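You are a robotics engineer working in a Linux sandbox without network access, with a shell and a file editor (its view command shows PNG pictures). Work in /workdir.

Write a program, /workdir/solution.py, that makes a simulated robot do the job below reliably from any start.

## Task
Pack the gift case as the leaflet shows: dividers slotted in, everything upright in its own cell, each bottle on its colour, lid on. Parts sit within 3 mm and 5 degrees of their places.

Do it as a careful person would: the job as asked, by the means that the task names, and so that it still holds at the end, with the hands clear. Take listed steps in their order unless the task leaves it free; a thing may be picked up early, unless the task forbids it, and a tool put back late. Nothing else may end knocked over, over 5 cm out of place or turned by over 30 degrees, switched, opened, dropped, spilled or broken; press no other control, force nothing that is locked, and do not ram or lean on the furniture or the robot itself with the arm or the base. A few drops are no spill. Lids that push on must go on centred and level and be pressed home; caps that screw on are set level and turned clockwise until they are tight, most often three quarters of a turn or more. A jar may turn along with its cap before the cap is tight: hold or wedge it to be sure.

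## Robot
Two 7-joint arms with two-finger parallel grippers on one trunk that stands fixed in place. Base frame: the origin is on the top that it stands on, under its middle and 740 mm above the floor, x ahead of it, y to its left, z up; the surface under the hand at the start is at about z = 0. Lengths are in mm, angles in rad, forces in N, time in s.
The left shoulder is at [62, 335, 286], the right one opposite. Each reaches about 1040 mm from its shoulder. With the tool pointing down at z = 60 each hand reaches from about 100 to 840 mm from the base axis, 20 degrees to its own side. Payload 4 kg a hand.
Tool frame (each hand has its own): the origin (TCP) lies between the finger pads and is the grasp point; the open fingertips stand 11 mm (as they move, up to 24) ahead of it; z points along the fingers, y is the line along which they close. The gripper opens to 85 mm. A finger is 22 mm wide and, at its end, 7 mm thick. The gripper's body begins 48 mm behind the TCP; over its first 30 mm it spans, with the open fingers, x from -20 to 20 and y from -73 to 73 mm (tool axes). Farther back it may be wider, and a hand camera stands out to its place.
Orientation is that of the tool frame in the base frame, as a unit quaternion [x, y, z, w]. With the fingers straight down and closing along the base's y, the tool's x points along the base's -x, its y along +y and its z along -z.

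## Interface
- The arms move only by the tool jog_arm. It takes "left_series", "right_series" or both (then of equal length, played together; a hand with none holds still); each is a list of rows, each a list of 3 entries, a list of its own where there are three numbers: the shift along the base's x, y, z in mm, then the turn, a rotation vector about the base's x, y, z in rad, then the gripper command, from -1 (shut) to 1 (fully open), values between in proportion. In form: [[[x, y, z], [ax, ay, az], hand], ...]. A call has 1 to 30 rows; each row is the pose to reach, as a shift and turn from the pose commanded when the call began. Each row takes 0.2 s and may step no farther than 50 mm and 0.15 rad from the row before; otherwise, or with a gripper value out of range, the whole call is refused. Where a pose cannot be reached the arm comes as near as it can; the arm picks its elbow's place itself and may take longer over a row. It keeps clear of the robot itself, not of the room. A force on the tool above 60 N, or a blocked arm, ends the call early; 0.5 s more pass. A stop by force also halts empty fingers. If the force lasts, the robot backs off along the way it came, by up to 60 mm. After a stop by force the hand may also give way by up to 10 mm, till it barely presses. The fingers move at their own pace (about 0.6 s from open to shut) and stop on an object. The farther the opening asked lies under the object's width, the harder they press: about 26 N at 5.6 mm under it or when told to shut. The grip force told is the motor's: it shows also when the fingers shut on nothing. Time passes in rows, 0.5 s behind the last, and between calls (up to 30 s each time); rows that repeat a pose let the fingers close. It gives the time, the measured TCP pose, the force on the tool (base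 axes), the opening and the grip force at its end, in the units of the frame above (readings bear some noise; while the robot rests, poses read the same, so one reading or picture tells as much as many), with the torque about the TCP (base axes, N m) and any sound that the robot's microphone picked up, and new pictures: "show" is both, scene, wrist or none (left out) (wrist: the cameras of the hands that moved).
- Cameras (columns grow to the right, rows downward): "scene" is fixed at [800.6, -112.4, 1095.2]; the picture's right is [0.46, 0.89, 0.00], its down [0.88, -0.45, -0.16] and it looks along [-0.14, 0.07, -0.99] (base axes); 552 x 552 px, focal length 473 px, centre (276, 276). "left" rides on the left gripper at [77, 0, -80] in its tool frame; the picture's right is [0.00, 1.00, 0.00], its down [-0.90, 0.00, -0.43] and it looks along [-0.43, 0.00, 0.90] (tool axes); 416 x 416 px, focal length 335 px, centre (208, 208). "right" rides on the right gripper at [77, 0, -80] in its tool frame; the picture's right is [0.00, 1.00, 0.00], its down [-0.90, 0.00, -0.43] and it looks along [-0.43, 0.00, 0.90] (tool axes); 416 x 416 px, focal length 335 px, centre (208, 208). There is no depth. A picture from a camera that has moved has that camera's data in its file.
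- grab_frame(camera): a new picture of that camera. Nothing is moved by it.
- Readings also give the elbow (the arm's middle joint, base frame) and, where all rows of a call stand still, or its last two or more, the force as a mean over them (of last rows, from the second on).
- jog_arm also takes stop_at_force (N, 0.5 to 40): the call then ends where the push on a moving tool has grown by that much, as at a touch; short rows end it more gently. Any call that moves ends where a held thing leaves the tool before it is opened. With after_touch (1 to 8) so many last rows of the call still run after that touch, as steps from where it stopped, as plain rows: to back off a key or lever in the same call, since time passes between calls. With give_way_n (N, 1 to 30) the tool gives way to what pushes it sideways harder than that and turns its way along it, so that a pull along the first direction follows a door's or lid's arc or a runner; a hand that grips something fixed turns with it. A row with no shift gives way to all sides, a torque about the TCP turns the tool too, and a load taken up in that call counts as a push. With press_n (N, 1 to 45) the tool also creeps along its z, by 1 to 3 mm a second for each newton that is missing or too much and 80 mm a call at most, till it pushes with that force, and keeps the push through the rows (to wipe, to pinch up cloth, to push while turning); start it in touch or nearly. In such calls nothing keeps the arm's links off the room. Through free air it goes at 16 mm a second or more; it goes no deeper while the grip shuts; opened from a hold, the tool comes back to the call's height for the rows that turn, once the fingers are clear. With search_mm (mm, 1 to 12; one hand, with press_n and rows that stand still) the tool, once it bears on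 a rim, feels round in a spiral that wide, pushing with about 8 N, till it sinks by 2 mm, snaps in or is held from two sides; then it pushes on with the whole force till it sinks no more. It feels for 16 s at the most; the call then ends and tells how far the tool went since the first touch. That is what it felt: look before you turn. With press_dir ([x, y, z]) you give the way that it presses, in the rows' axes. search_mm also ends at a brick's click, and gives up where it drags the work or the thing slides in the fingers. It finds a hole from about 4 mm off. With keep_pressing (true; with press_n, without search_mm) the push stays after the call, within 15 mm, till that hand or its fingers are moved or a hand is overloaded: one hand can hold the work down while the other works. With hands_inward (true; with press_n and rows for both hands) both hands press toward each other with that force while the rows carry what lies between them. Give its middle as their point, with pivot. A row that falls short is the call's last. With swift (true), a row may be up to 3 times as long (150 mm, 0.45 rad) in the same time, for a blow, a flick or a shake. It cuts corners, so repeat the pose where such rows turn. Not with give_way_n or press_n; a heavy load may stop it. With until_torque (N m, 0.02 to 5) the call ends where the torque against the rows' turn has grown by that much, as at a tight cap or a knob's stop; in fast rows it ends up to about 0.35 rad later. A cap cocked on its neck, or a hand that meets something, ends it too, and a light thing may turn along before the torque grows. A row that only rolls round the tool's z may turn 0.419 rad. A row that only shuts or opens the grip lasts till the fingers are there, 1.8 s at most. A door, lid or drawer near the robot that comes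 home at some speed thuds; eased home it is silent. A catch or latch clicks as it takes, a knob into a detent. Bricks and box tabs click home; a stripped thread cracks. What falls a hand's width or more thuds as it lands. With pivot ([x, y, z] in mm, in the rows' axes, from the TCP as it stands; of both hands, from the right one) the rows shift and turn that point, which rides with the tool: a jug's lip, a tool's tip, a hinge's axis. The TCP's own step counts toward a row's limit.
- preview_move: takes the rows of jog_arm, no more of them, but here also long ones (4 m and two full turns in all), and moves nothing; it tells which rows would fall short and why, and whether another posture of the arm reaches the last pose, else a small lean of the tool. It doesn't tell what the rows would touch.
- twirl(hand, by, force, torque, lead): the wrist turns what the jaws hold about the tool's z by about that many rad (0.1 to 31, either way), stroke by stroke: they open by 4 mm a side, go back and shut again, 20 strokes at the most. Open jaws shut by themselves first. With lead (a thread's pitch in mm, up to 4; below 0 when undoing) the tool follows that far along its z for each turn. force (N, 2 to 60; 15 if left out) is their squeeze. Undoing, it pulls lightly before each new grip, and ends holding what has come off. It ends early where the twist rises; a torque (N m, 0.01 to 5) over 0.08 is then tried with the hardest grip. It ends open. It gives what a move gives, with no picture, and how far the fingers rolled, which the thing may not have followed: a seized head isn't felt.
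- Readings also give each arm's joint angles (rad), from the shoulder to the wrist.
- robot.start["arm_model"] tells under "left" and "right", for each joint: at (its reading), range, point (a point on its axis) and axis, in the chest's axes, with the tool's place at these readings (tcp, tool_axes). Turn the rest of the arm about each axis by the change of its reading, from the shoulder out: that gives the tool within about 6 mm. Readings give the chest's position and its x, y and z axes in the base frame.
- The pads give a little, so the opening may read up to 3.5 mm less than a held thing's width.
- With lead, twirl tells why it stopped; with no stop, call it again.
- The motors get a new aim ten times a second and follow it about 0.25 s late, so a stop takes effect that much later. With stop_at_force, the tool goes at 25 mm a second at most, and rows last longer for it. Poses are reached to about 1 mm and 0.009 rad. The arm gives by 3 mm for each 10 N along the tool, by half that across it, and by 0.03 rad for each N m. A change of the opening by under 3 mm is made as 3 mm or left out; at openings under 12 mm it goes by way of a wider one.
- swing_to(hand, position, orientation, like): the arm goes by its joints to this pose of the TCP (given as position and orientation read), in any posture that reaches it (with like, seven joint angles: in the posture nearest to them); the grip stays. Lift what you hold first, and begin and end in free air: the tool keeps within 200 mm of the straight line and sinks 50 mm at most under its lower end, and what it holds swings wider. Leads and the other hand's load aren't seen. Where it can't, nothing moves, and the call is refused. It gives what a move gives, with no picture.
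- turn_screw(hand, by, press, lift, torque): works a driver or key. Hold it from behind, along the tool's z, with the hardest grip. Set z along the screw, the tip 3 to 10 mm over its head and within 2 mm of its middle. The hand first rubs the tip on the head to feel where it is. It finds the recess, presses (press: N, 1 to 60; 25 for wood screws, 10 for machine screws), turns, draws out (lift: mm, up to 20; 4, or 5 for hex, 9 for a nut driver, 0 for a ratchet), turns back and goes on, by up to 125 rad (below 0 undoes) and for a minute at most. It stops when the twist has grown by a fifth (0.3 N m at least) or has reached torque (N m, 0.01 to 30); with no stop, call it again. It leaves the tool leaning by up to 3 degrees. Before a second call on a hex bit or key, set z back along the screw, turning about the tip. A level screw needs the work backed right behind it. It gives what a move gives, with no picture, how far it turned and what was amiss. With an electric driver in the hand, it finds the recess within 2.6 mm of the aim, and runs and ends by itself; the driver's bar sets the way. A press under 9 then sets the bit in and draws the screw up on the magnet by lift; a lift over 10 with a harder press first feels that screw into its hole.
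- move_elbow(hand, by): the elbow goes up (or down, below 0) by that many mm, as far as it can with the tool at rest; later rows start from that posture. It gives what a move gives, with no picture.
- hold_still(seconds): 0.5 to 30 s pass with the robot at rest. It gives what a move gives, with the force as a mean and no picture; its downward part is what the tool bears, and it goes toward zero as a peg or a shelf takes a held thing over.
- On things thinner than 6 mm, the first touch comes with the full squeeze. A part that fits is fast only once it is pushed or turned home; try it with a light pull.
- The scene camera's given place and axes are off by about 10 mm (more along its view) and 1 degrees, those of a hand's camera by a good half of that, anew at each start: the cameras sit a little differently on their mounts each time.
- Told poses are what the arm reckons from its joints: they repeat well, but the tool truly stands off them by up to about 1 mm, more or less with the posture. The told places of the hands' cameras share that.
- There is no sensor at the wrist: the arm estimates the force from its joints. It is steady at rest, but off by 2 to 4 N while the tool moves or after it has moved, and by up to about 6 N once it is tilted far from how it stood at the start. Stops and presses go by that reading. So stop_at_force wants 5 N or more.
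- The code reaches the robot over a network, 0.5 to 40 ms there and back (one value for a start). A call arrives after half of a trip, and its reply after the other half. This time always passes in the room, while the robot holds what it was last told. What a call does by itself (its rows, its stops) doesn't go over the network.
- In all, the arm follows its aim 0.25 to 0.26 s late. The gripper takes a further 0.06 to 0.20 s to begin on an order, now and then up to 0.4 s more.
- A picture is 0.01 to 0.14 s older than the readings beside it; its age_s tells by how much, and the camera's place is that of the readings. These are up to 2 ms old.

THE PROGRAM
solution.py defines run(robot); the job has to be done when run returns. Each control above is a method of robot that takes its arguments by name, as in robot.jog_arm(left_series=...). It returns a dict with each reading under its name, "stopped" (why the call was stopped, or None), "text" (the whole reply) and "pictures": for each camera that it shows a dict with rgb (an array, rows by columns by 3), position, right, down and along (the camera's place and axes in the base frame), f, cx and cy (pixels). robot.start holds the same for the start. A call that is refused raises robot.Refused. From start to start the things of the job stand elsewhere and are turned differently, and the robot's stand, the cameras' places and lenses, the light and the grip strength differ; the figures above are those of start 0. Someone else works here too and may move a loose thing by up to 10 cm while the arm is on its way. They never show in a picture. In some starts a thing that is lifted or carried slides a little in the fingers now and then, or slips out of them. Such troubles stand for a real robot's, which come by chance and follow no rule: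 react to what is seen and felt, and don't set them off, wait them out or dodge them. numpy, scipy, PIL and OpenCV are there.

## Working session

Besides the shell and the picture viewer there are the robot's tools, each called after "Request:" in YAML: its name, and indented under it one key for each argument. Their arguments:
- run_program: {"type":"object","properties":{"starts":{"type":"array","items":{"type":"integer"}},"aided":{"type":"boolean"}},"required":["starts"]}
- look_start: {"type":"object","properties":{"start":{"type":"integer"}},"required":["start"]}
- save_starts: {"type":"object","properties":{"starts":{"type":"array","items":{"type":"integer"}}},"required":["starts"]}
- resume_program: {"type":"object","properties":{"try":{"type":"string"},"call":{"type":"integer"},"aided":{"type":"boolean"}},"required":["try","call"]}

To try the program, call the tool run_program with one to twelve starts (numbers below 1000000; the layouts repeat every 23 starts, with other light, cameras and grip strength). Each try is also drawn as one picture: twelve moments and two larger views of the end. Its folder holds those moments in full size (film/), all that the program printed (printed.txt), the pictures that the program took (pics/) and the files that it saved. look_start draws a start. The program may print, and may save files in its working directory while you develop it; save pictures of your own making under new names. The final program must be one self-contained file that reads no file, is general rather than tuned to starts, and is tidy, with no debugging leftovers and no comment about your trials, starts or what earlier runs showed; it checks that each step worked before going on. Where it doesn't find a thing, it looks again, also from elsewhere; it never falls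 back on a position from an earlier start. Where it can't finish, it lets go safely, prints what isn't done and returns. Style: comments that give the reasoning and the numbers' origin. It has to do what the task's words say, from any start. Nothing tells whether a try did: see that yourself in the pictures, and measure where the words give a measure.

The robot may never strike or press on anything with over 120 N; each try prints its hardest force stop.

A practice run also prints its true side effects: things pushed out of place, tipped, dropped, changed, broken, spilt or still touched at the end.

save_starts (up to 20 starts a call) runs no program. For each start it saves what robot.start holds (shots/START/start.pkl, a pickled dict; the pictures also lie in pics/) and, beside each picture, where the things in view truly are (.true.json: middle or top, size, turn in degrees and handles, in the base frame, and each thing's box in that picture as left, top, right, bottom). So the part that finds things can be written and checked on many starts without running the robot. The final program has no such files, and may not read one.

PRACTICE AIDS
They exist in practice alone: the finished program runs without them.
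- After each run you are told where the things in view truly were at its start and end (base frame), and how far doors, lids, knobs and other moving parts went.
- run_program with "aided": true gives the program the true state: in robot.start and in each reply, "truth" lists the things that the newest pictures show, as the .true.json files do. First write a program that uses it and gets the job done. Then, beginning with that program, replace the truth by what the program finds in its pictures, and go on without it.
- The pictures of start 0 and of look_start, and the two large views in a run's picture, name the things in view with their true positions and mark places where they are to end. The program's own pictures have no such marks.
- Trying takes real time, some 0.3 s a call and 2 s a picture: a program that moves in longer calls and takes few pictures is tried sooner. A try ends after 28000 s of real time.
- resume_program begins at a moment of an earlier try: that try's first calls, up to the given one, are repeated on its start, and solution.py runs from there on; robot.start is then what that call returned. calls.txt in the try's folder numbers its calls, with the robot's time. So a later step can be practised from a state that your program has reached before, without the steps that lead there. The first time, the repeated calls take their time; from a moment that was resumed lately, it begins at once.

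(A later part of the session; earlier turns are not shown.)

View /workdir/v/m1.png

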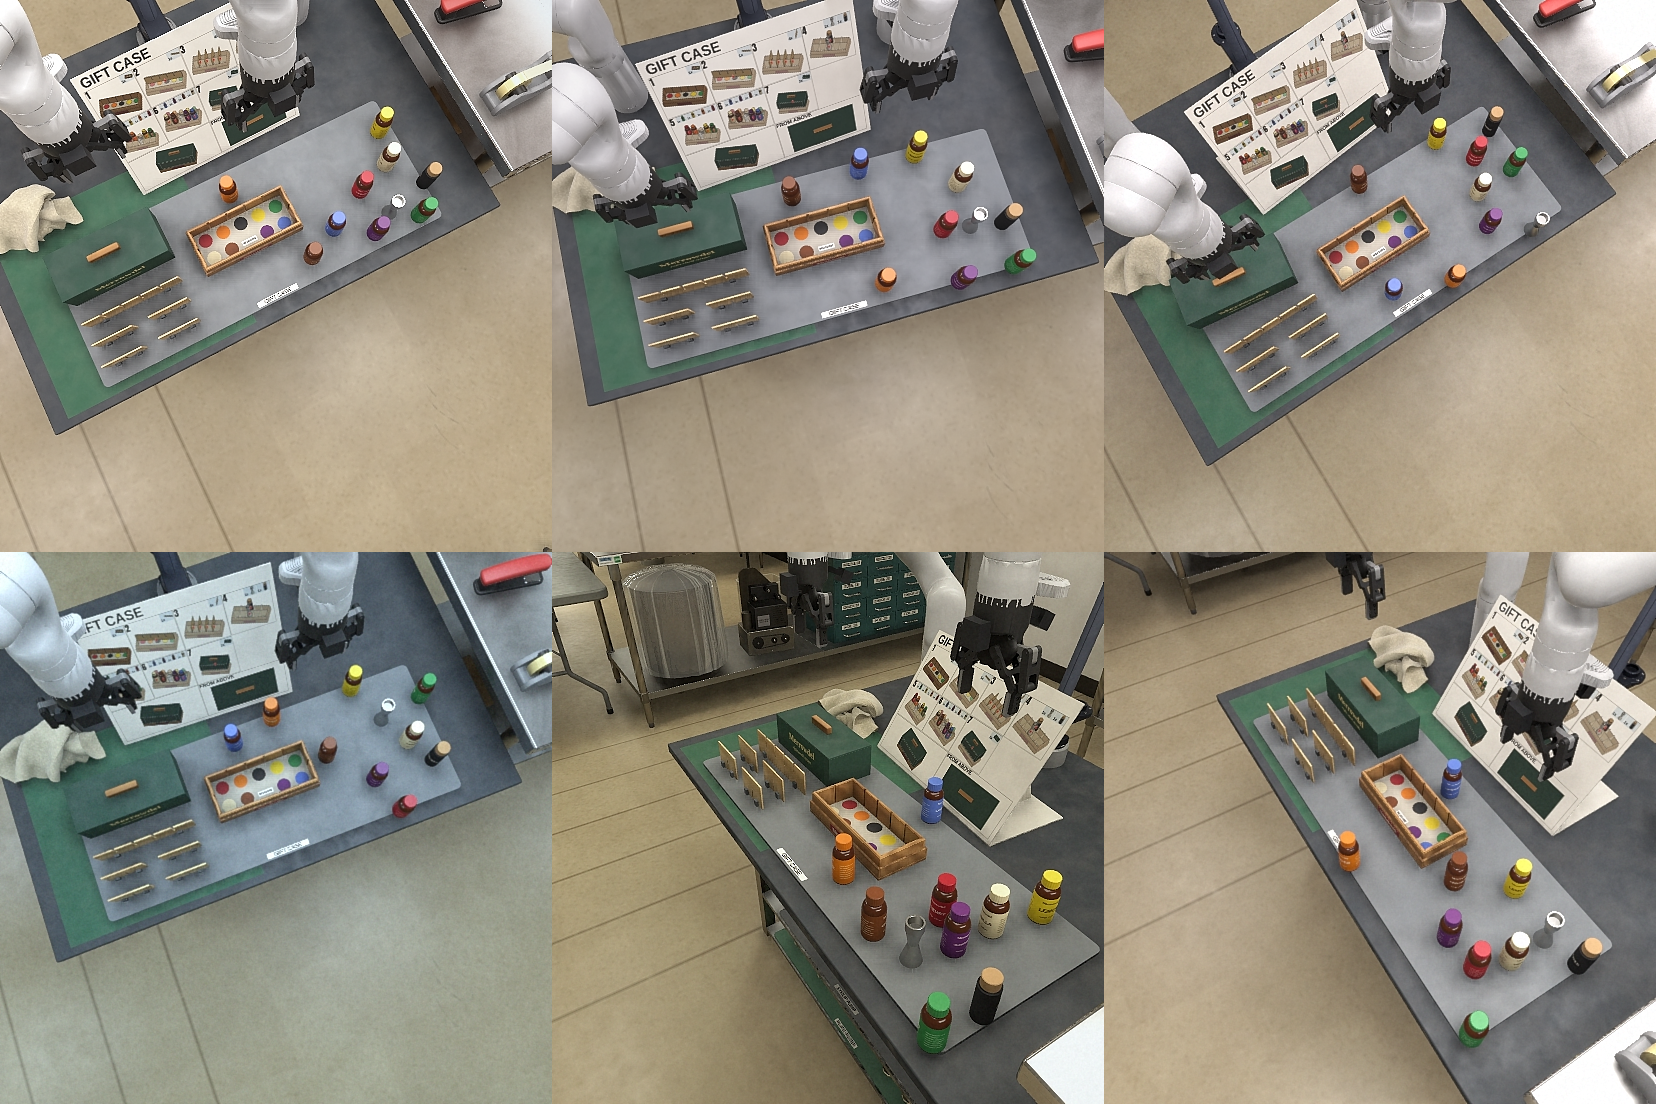

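View /workdir/v/m2.png

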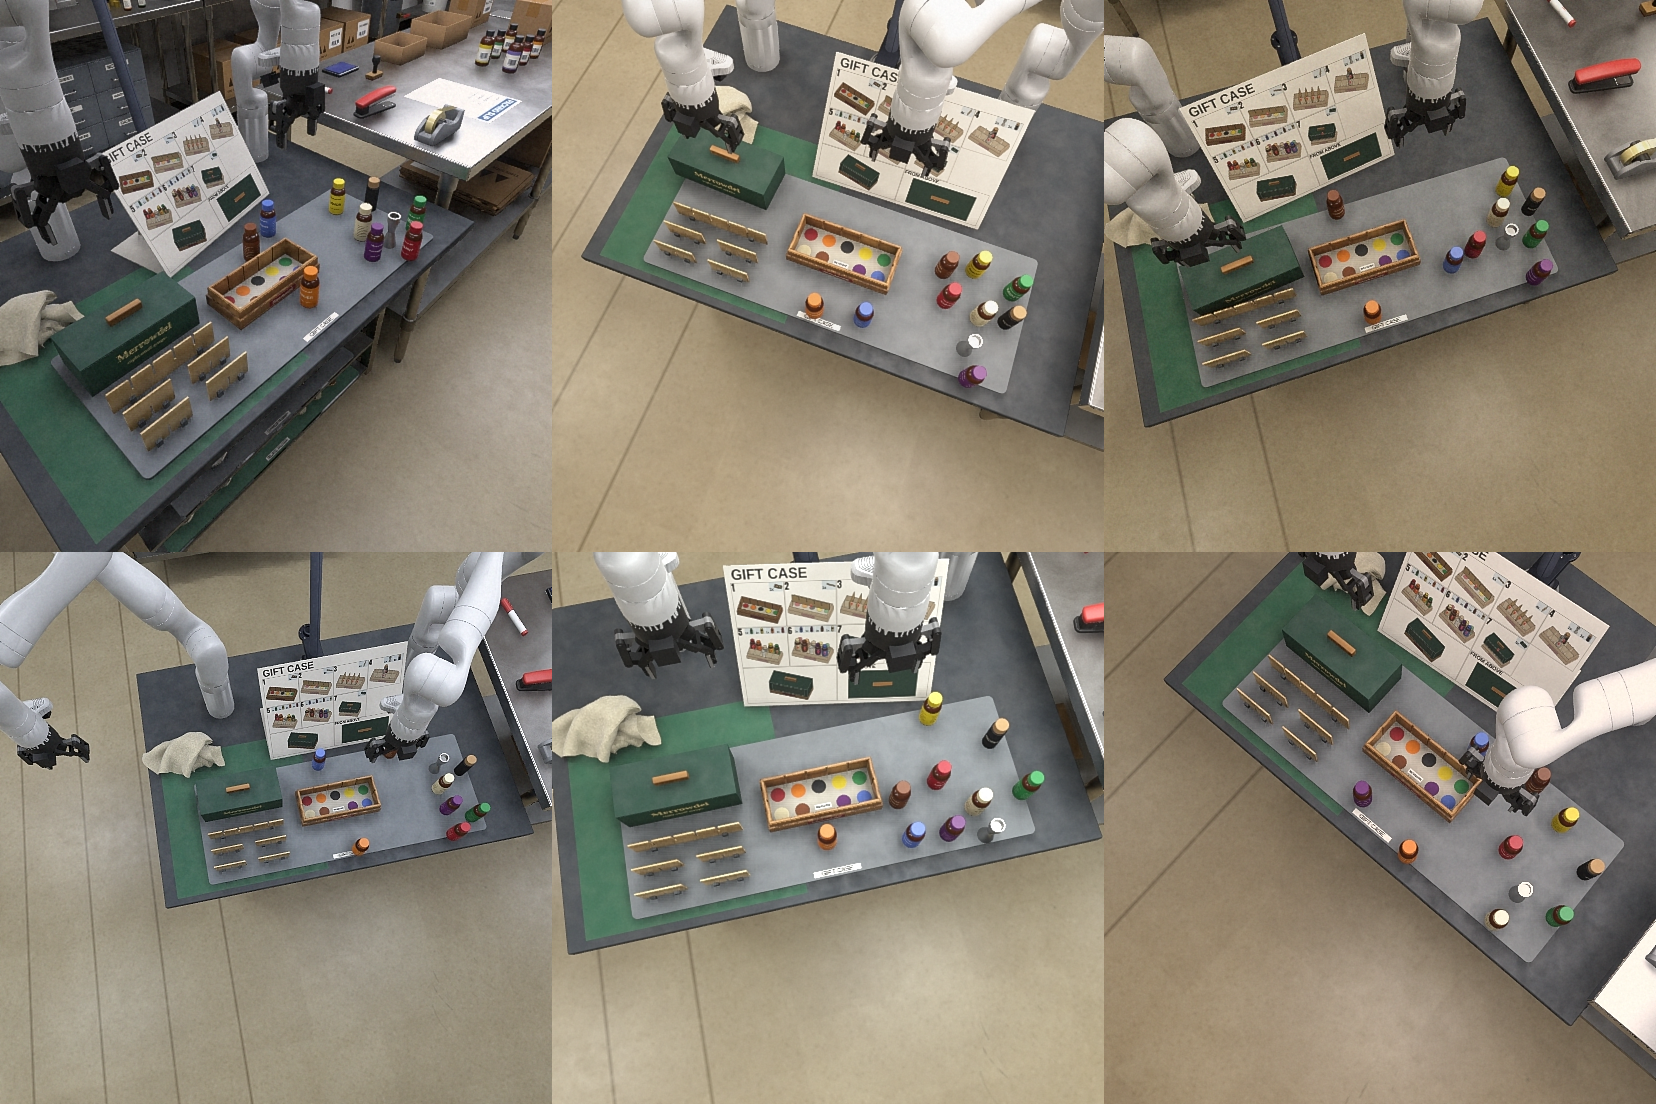

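View /workdir/v/m3.png

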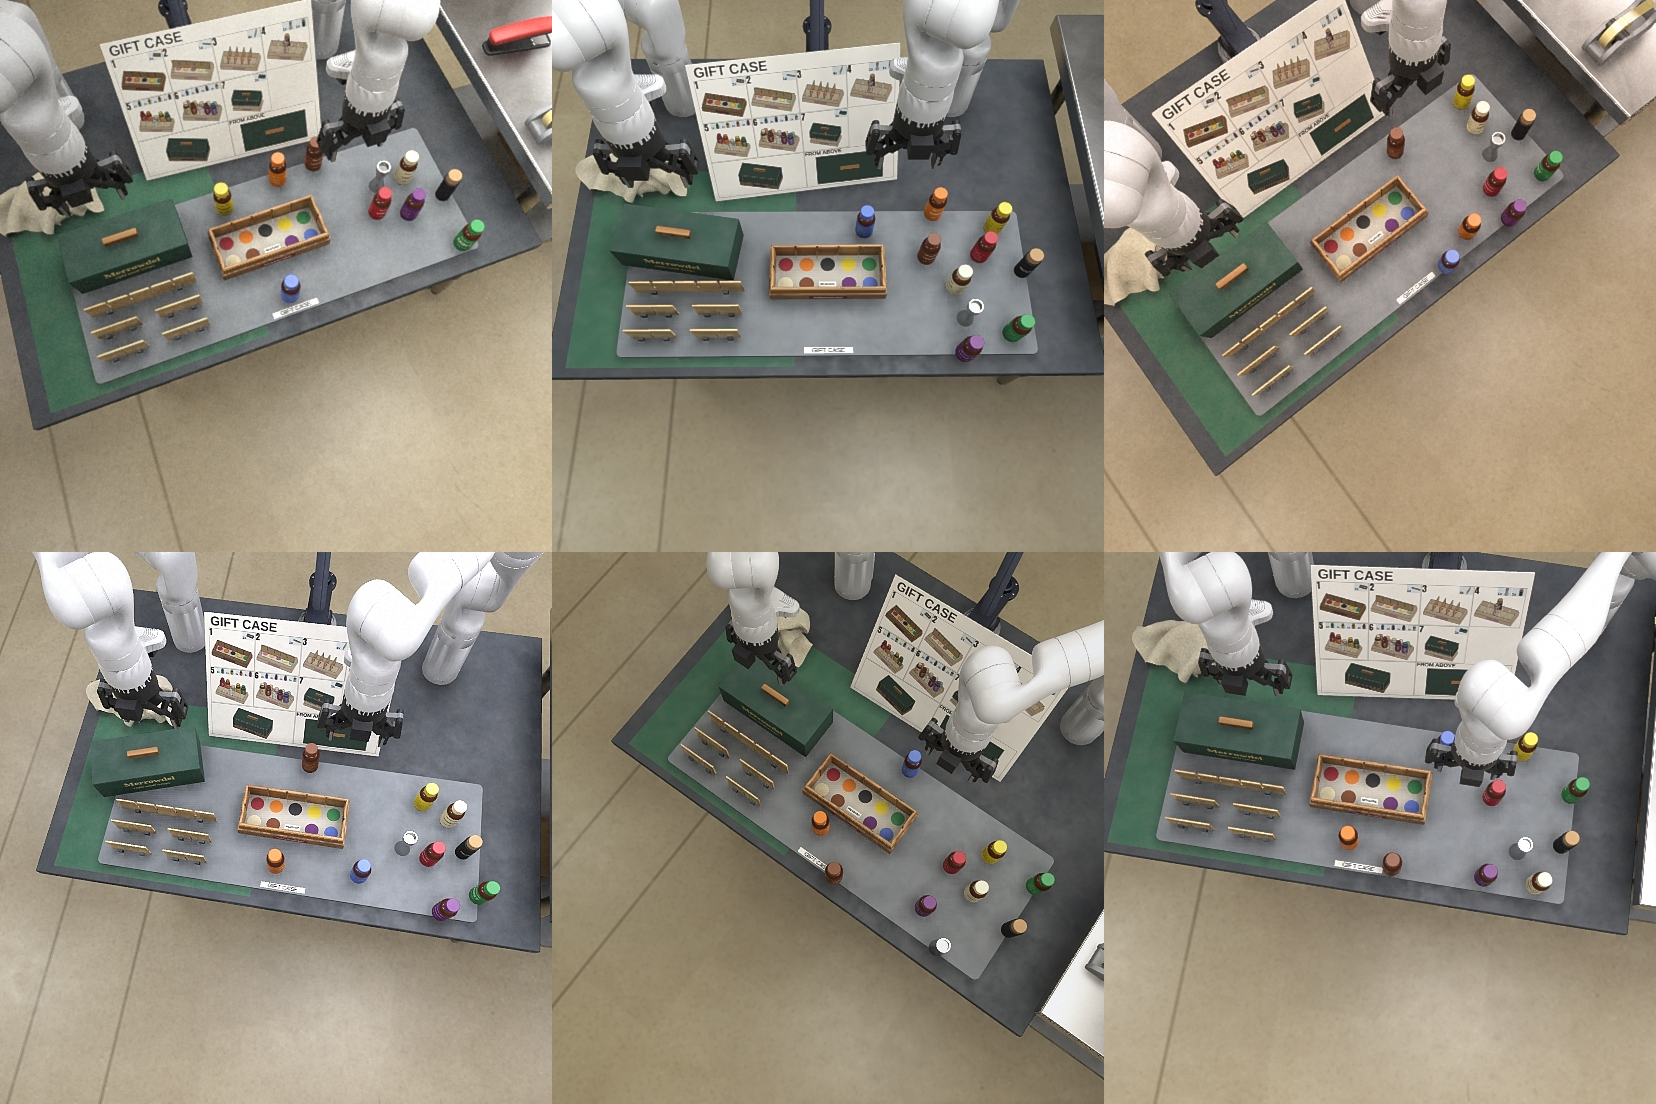

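View /workdir/v/m4.png

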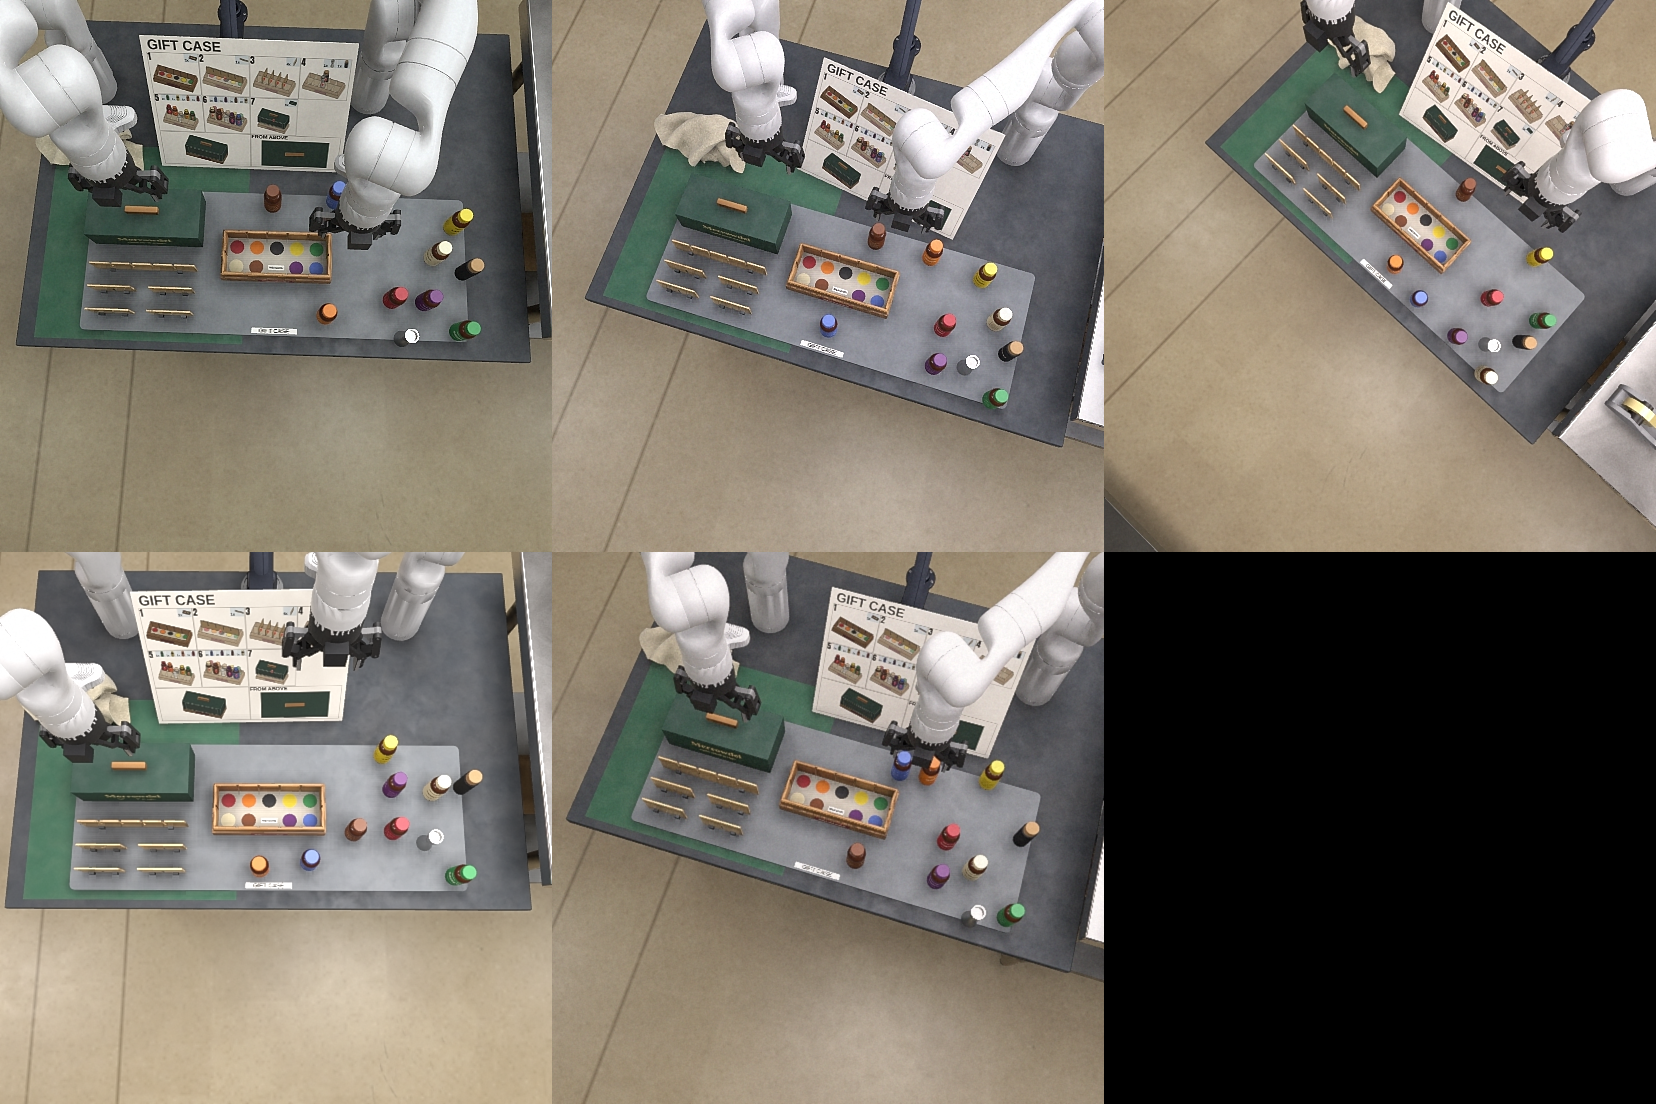

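```bash
cd /workdir; cat > solution.py <<'E'
import numpy as np, pickle
from scipy.spatial.transform import Rotation as Rot

DOWN = Rot.from_quat([0,1,0,0])
def ori(yaw, pitch=0.0):
    return Rot.from_euler('z', yaw) * Rot.from_euler('y', pitch) * DOWN

class Arm:
    def __init__(s, robot, side):
        s.r=robot; s.side=side
        s.p=np.array(robot.start[side+'_position'],float)
        s.R=Rot.from_quat(robot.start[side+'_orientation'])
        s.g=1.0
    def go(s,p,R=None,g=None,show=None,**kw):
        p=np.array(p,float); R=s.R if R is None else R
        if g is not None: s.g=g
        d=p-s.p; rv=(R*s.R.inv()).as_rotvec()
        n=max(1,int(np.ceil(max(np.linalg.norm(d)/40,np.linalg.norm(rv)/0.14))))
        rows=[[list(d*(k+1)/n),list(rv*(k+1)/n),s.g] for k in range(n)]
        a={s.side+'_series':rows}
        if show: a['show']=show
        o=s.r.jog_arm(**a,**kw)
        s.p=p; s.R=R
        print(s.side,np.round(p),o[s.side+'_position'],o[s.side+'_joint angles'],o['stopped'])
        return o
shots={}
def run(robot):
    print(robot.start.get('truth'))
    L=Arm(robot,'left'); R=Arm(robot,'right')
    def snap(n,o,c): shots[n]=o['pictures'][c]
    R.go([450,-330,330])
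    o=R.go([560,-320,200],show='wrist'); snap('div0',o,'right')
    print(o['text'])
    o=R.go([540,-320,130],show='wrist'); snap('div1',o,'right')
    o=R.go([600,-320,130],ori(0,-0.5),show='wrist'); snap('div2',o,'right')
    o=R.go([620,-260,110],ori(0,-0.5),show='wrist'); snap('div3',o,'right')
    o=R.go([600,-320,200],ori(0),show='wrist')
    o=R.go([620,-320,130],ori(np.pi/2),show='wrist'); snap('div4',o,'right')
    o=R.go([450,-320,200],ori(np.pi/2),show='wrist'); snap('lid',o,'right')
    R.go([450,-380,330],ori(0))
    o=L.go([520,-15,200],show='wrist'); snap('case0',o,'left')
    o=L.go([540,-15,120],show='wrist'); snap('case1',o,'left')
    o=L.go([540,-15,200],ori(np.pi/2),show='wrist'); snap('case2',o,'left')
    o=L.go([540,-60,120],ori(np.pi/2),show='wrist'); snap('case3',o,'left')
    o=L.go([540,-15,200],ori(np.pi*0.99),show='wrist'); snap('case4',o,'left')
    o=L.go([440,0,260],ori(np.pi*0.99,-0.3),show='wrist'); snap('leaf0',o,'left')
    for y in (-110,-30,50,130):
        o=L.go([330,y,260],ori(np.pi*0.99,-0.3),show='wrist'); snap('leafa%d'%y,o,'left')
    for y in (130,50,-30,-110):
        o=L.go([370,y,190],ori(np.pi*0.99,-0.3),show='wrist'); snap('leafb%d'%y,o,'left')
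    pickle.dump(shots,open('shots.pkl','wb'))
E
python3 - <<'E'
import pickle,numpy as np
from scipy.optimize import least_squares
# triangulate leaflet corners from two scene pictures with the same stand
def cam(s): return pickle.load(open(f'/workdir/shots/{s}/start.pkl','rb'))['pictures']['scene']
def ray(c,u,v): 
    d=c['along']+(u-c['cx'])/c['f']*c['right']+(v-c['cy'])/c['f']*c['down']; return c['position'],d/np.linalg.norm(d)
def tri(rs):
    A=sum(np.eye(3)-np.outer(d,d) for p,d in rs); b=sum((np.eye(3)-np.outer(d,d))@p for p,d in rs); return np.linalg.solve(A,b)
print('top left',tri([ray(cam(1),636-552,55),ray(cam(4),937-552,626-552)]))
print('bottom right',tri([ray(cam(1),870-552,135),ray(cam(4),993-552,846-552)]))
E
```

```text
top left [ 173.47760839 -214.13235647  275.51122425]
bottom right [327.19133163 197.37041747  21.15367961]
```

Request:
look_start:
  start: 4

```text
t: 0.0
left_position: [424.8, 174.6, 334.9]
left_orientation: [-0.004, 1.0, -0.002, -0.002]
left_force: [0.0, 0.0, 0.0]
left_torque: [0.0, 0.0, 0.0]
left_width: 85.3
left_grip_force: 0.1
left_joint angles: [-0.274, 0.33, -0.93, 1.51, 0.262, 1.436, 2.47]
left_elbow: [185.1, 373.0, 685.1]
right_position: [468.3, -276.0, 303.5]
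right_orientation: [0.001, 1.0, 0.0, 0.0]
right_force: [0.0, 0.0, 0.0]
right_torque: [0.0, 0.0, 0.0]
right_width: 85.3
right_grip_force: 0.1
right_joint angles: [-0.688, 0.634, -1.424, 1.539, 0.627, 1.508, 2.393]
right_elbow: [241.9, -493.0, 629.1]
chest position: [0.0, 0.1, 285.7]
chest axes: [[1.0, -0.0004, 0.0], [0.0004, 1.0, 0.0], [0.0, 0.0, 1.0]]
pictures: runs/003_start4/pics/000_scene.png, runs/003_start4/pics/000_right.png, runs/003_start4/pics/000_left.png
```

Request:
run_program:
  starts: [0]
  aided: true

```text
start 0: the program ran to its end; ended at 40 s after 23 calls; force stops 0; side effects: none; picture: runs/004_start0/film.png
truly, at the start (base frame, mm): long divider middle [560.0, -320.0, 36.0], turned 90.0 degrees; short divider middle [660.0, -385.0, 36.0], turned 90.0 degrees; short divider middle [660.0, -255.0, 36.0], turned 90.0 degrees; short divider middle [610.0, -385.0, 36.0], turned 90.0 degrees; short divider middle [610.0, -255.0, 36.0], turned 90.0 degrees; cherry gift bottle middle [558.0, 254.0, 55.0], turned 67.0 degrees; ginger gift bottle middle [429.0, -22.0, 55.0], turned 122.0 degrees; lemon gift bottle middle [448.0, 366.0, 55.0], turned -41.0 degrees; mint gift bottle middle [673.0, 348.0, 55.0], turned -170.0 degrees; vanilla gift bottle middle [528.0, 339.0, 55.0], turned -38.0 degrees; cinnamon gift bottle middle [646.0, 80.0, 55.0], turned -148.0 degrees; elderberry gift bottle middle [663.0, 236.0, 55.0], turned 177.0 degrees; lavender gift bottle middle [610.0, 156.0, 55.0], turned -48.0 degrees; recipe tube middle [608.0, 398.0, 53.0], turned -91.0 degrees; bar measure middle [635.0, 290.0, 51.0], turned 90.0 degrees; gift case lid middle [450.0, -320.0, 56.0], turned 90.0 degrees
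truly, at the end (base frame, mm): long divider middle [560.0, -320.0, 36.0], turned 90.0 degrees; short divider middle [660.0, -385.0, 36.0], turned 90.0 degrees; short divider middle [660.0, -255.0, 36.0], turned 90.0 degrees; short divider middle [610.0, -385.0, 36.0], turned 90.0 degrees; short divider middle [610.0, -255.0, 36.0], turned 90.0 degrees; cherry gift bottle middle [558.0, 254.0, 55.0], turned 67.0 degrees; ginger gift bottle middle [429.0, -22.0, 55.0], turned 122.0 degrees; lemon gift bottle middle [448.0, 366.0, 55.0], turned -41.0 degrees; mint gift bottle middle [673.0, 348.0, 55.0], turned -170.0 degrees; vanilla gift bottle middle [528.0, 339.0, 55.0], turned -38.0 degrees; cinnamon gift bottle middle [646.0, 80.0, 55.0], turned -148.0 degrees; elderberry gift bottle middle [663.0, 236.0, 55.0], turned 177.0 degrees; lavender gift bottle middle [610.0, 156.0, 55.0], turned -48.0 degrees; recipe tube middle [608.0, 398.0, 53.0], turned -91.0 degrees; bar measure middle [635.0, 290.0, 51.0], turned 90.0 degrees; gift case lid middle [450.0, -320.0, 56.0], turned 90.0 degrees
, 0.3, -1.6]
right_torque: [0.01, -0.15, 0.17]
right_width: 85.2
right_grip_force: 0.1
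right_joint angles: [-0.532, 0.773, -1.031, 1.456, 0.672, 1.293, 2.585]
right_elbow: [306.0, -484.0, 591.1]
right joints allow a turn about the tool's z of: [6.283, -0.698]
chest position: [-0.1, 0.1, 285.8]
chest axes: [[1.0, 0.0001, 0.0], [-0.0001, 1.0, 0.0], [0.0, 0.0, 1.0]]
right [ 540. -320.  130.] [539.5, -319.4, 129.5] [-0.539, 0.819, -0.976, 1.634, 0.747, 1.101, 2.496] None
right [ 600. -320.  130.] [599.4, -319.9, 130.3] [-0.456, 0.62, -0.686, 1.979, 1.292, 0.405, 1.951] None
right [ 620. -260.  110.] [620.0, -260.7, 109.5] [-0.255, 0.688, -0.62, 1.913, 1.37, 0.456, 1.77] None
right [ 600. -320.  200.] [600.1, -320.0, 200.2] [-0.476, 0.86, -1.049, 1.297, 0.735, 1.381, 2.604] None
right [ 620. -320.  130.] [608.5, -319.1, 164.3] [-0.468, 1.475, -2.009, 1.316, 1.59, 2.021, 3.061] None
right [ 450. -320.  200.] [438.6, -320.0, 234.5] [-0.761, 1.138, -1.943, 1.801, 1.059, 1.801, 2.742] None
right [ 450. -380.  330.] [438.7, -379.1, 364.7] [-1.011, 0.684, -1.716, 1.464, 0.691, 1.747, 1.747] None
left [520. -15. 200.] [520.3, -13.9, 201.3] [0.504, 0.731, -0.274, 1.157, 0.19, 1.278, 2.375] None
left [540. -15. 120.] [539.9, -15.3, 120.8] [0.503, 0.845, -0.243, 1.199, 0.202, 1.119, 2.388] None
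left [540. -15. 200.] [539.5, -15.4, 200.1] [0.682, 0.749, 0.127, 1.094, -0.093, 1.299, 1.007] None
left [540. -60. 120.] [539.4, -59.6, 119.5] [0.73, 0.89, 0.112, 1.077, -0.094, 1.18, 0.948] None
left [540. -15. 200.] [539.7, -14.4, 199.8] [0.843, 0.775, 0.48, 1.103, -0.342, 1.335, -0.374] None
left [440.   0. 260.] [439.1, 0.0, 260.4] [0.829, 0.696, 0.449, 1.084, -0.4, 1.684, -0.4] None
left [ 330. -110.  260.] [330.9, -109.1, 260.5] [1.075, 0.686, 0.396, 1.096, -0.438, 1.637, -0.681] None
left [330. -30. 260.] [329.7, -30.6, 259.5] [1.049, 0.546, 0.44, 1.356, -0.389, 1.545, -0.546] None
left [330.  50. 260.] [330.0, 50.5, 260.0] [0.97, 0.421, 0.456, 1.559, -0.325, 1.477, -0.421] None
left [330. 130. 260.] [329.8, 129.7, 260.3] [0.869, 0.321, 0.483, 1.705, -0.255, 1.438, -0.288] None
left [370. 130. 190.] [370.0, 129.8, 189.4] [0.803, 0.492, 0.492, 1.712, -0.323, 1.3, -0.164] None
left [370.  50. 190.] [370.5, 49.8, 189.8] [0.908, 0.574, 0.468, 1.564, -0.38, 1.354, -0.305] None
left [370. -30. 190.] [369.9, -30.2, 190.2] [0.972, 0.675, 0.426, 1.363, -0.422, 1.431, -0.449] None
left [ 370. -110.  190.] [370.7, -109.3, 189.9] [1.026, 0.81, 0.421, 1.101, -0.48, 1.543, -0.579] None
```

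View /workdir/runs/003_start4/pics/000_scene.png

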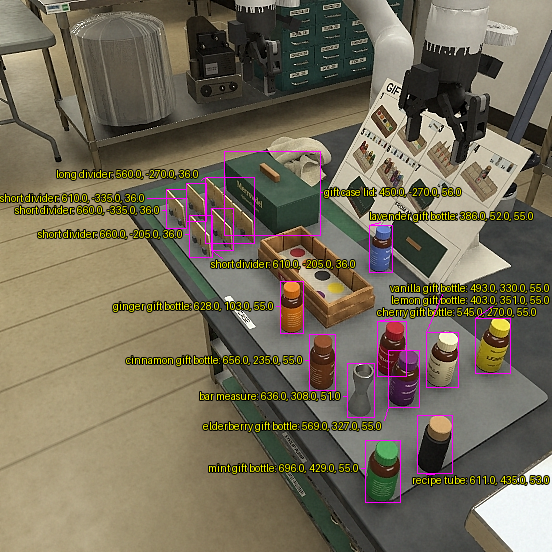

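```bash
cd /workdir; ls runs/004_start0 runs/004_start0/pics; cat > sh.py <<'E'
import pickle,sys
from PIL import Image
def mont(ims,out,cols,scale):
    ims=[Image.fromarray(i) for i in ims]
    w=int(max(i.width for i in ims)*scale);h=int(max(i.height for i in ims)*scale)
    rows=(len(ims)+cols-1)//cols
    M=Image.new('RGB',(w*cols,h*rows))
    for k,i in enumerate(ims):
        M.paste(i.resize((int(i.width*scale),int(i.height*scale)),Image.BICUBIC),((k%cols)*w,(k//cols)*h))
    M.save(out)
E
python3 - <<'E'
import pickle,sys
sys.path.insert(0,'/workdir')
from sh import mont
S=pickle.load(open('/workdir/runs/004_start0/shots.pkl','rb'))
print(S.keys())
mont([S[k]['rgb'][::-1,::-1] for k in ['leaf0','leafa-110','leafa-30','leafa130']],'/workdir/v/a.png',2,2)
mont([S[k]['rgb'][::-1,::-1] for k in ['leafb-110','leafb-30','leafb50','leafb130']],'/workdir/v/b.png',2,2)
mont([S[k]['rgb'] for k in ['div0','div1','div2','div3']],'/workdir/v/c.png',2,2)
mont([S[k]['rgb'] for k in ['case0','case1','case2','case3']],'/workdir/v/d.png',2,2)
E
```

```text
runs/004_start0:
calls.txt
film
film.png
pics
printed.txt
shots.pkl
solution.py

runs/004_start0/pics:
000_left.json
000_left.png
000_right.json
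000_right.png
000_scene.json
000_scene.png
002_right.json
002_right.png
003_right.json
003_right.png
004_right.json
004_right.png
006_right.json
006_right.png
007_right.json
007_right.png
008_right.json
008_right.png
010_right.json
010_right.png
012_left.json
012_left.png
014_left.json
014_left.png
015_left.json
015_left.png
016_left.json
016_left.png
018_left.json
018_left.png
019_left.json
019_left.png
020_left.json
020_left.png
022_left.json
022_left.png
023_left.json
023_left.png
024_left.json
024_left.png
025_left.json
025_left.png
026_left.json
026_left.png
028_left.json
028_left.png
029_left.json
029_left.png
dict_keys(['div0', 'div1', 'div2', 'div3', 'div4', 'lid', 'case0', 'case1', 'case2', 'case3', 'case4', 'leaf0', 'leafa-110', 'leafa-30', 'leafa50', 'leafa130', 'leafb130', 'leafb50', 'leafb-30', 'leafb-110'])
```

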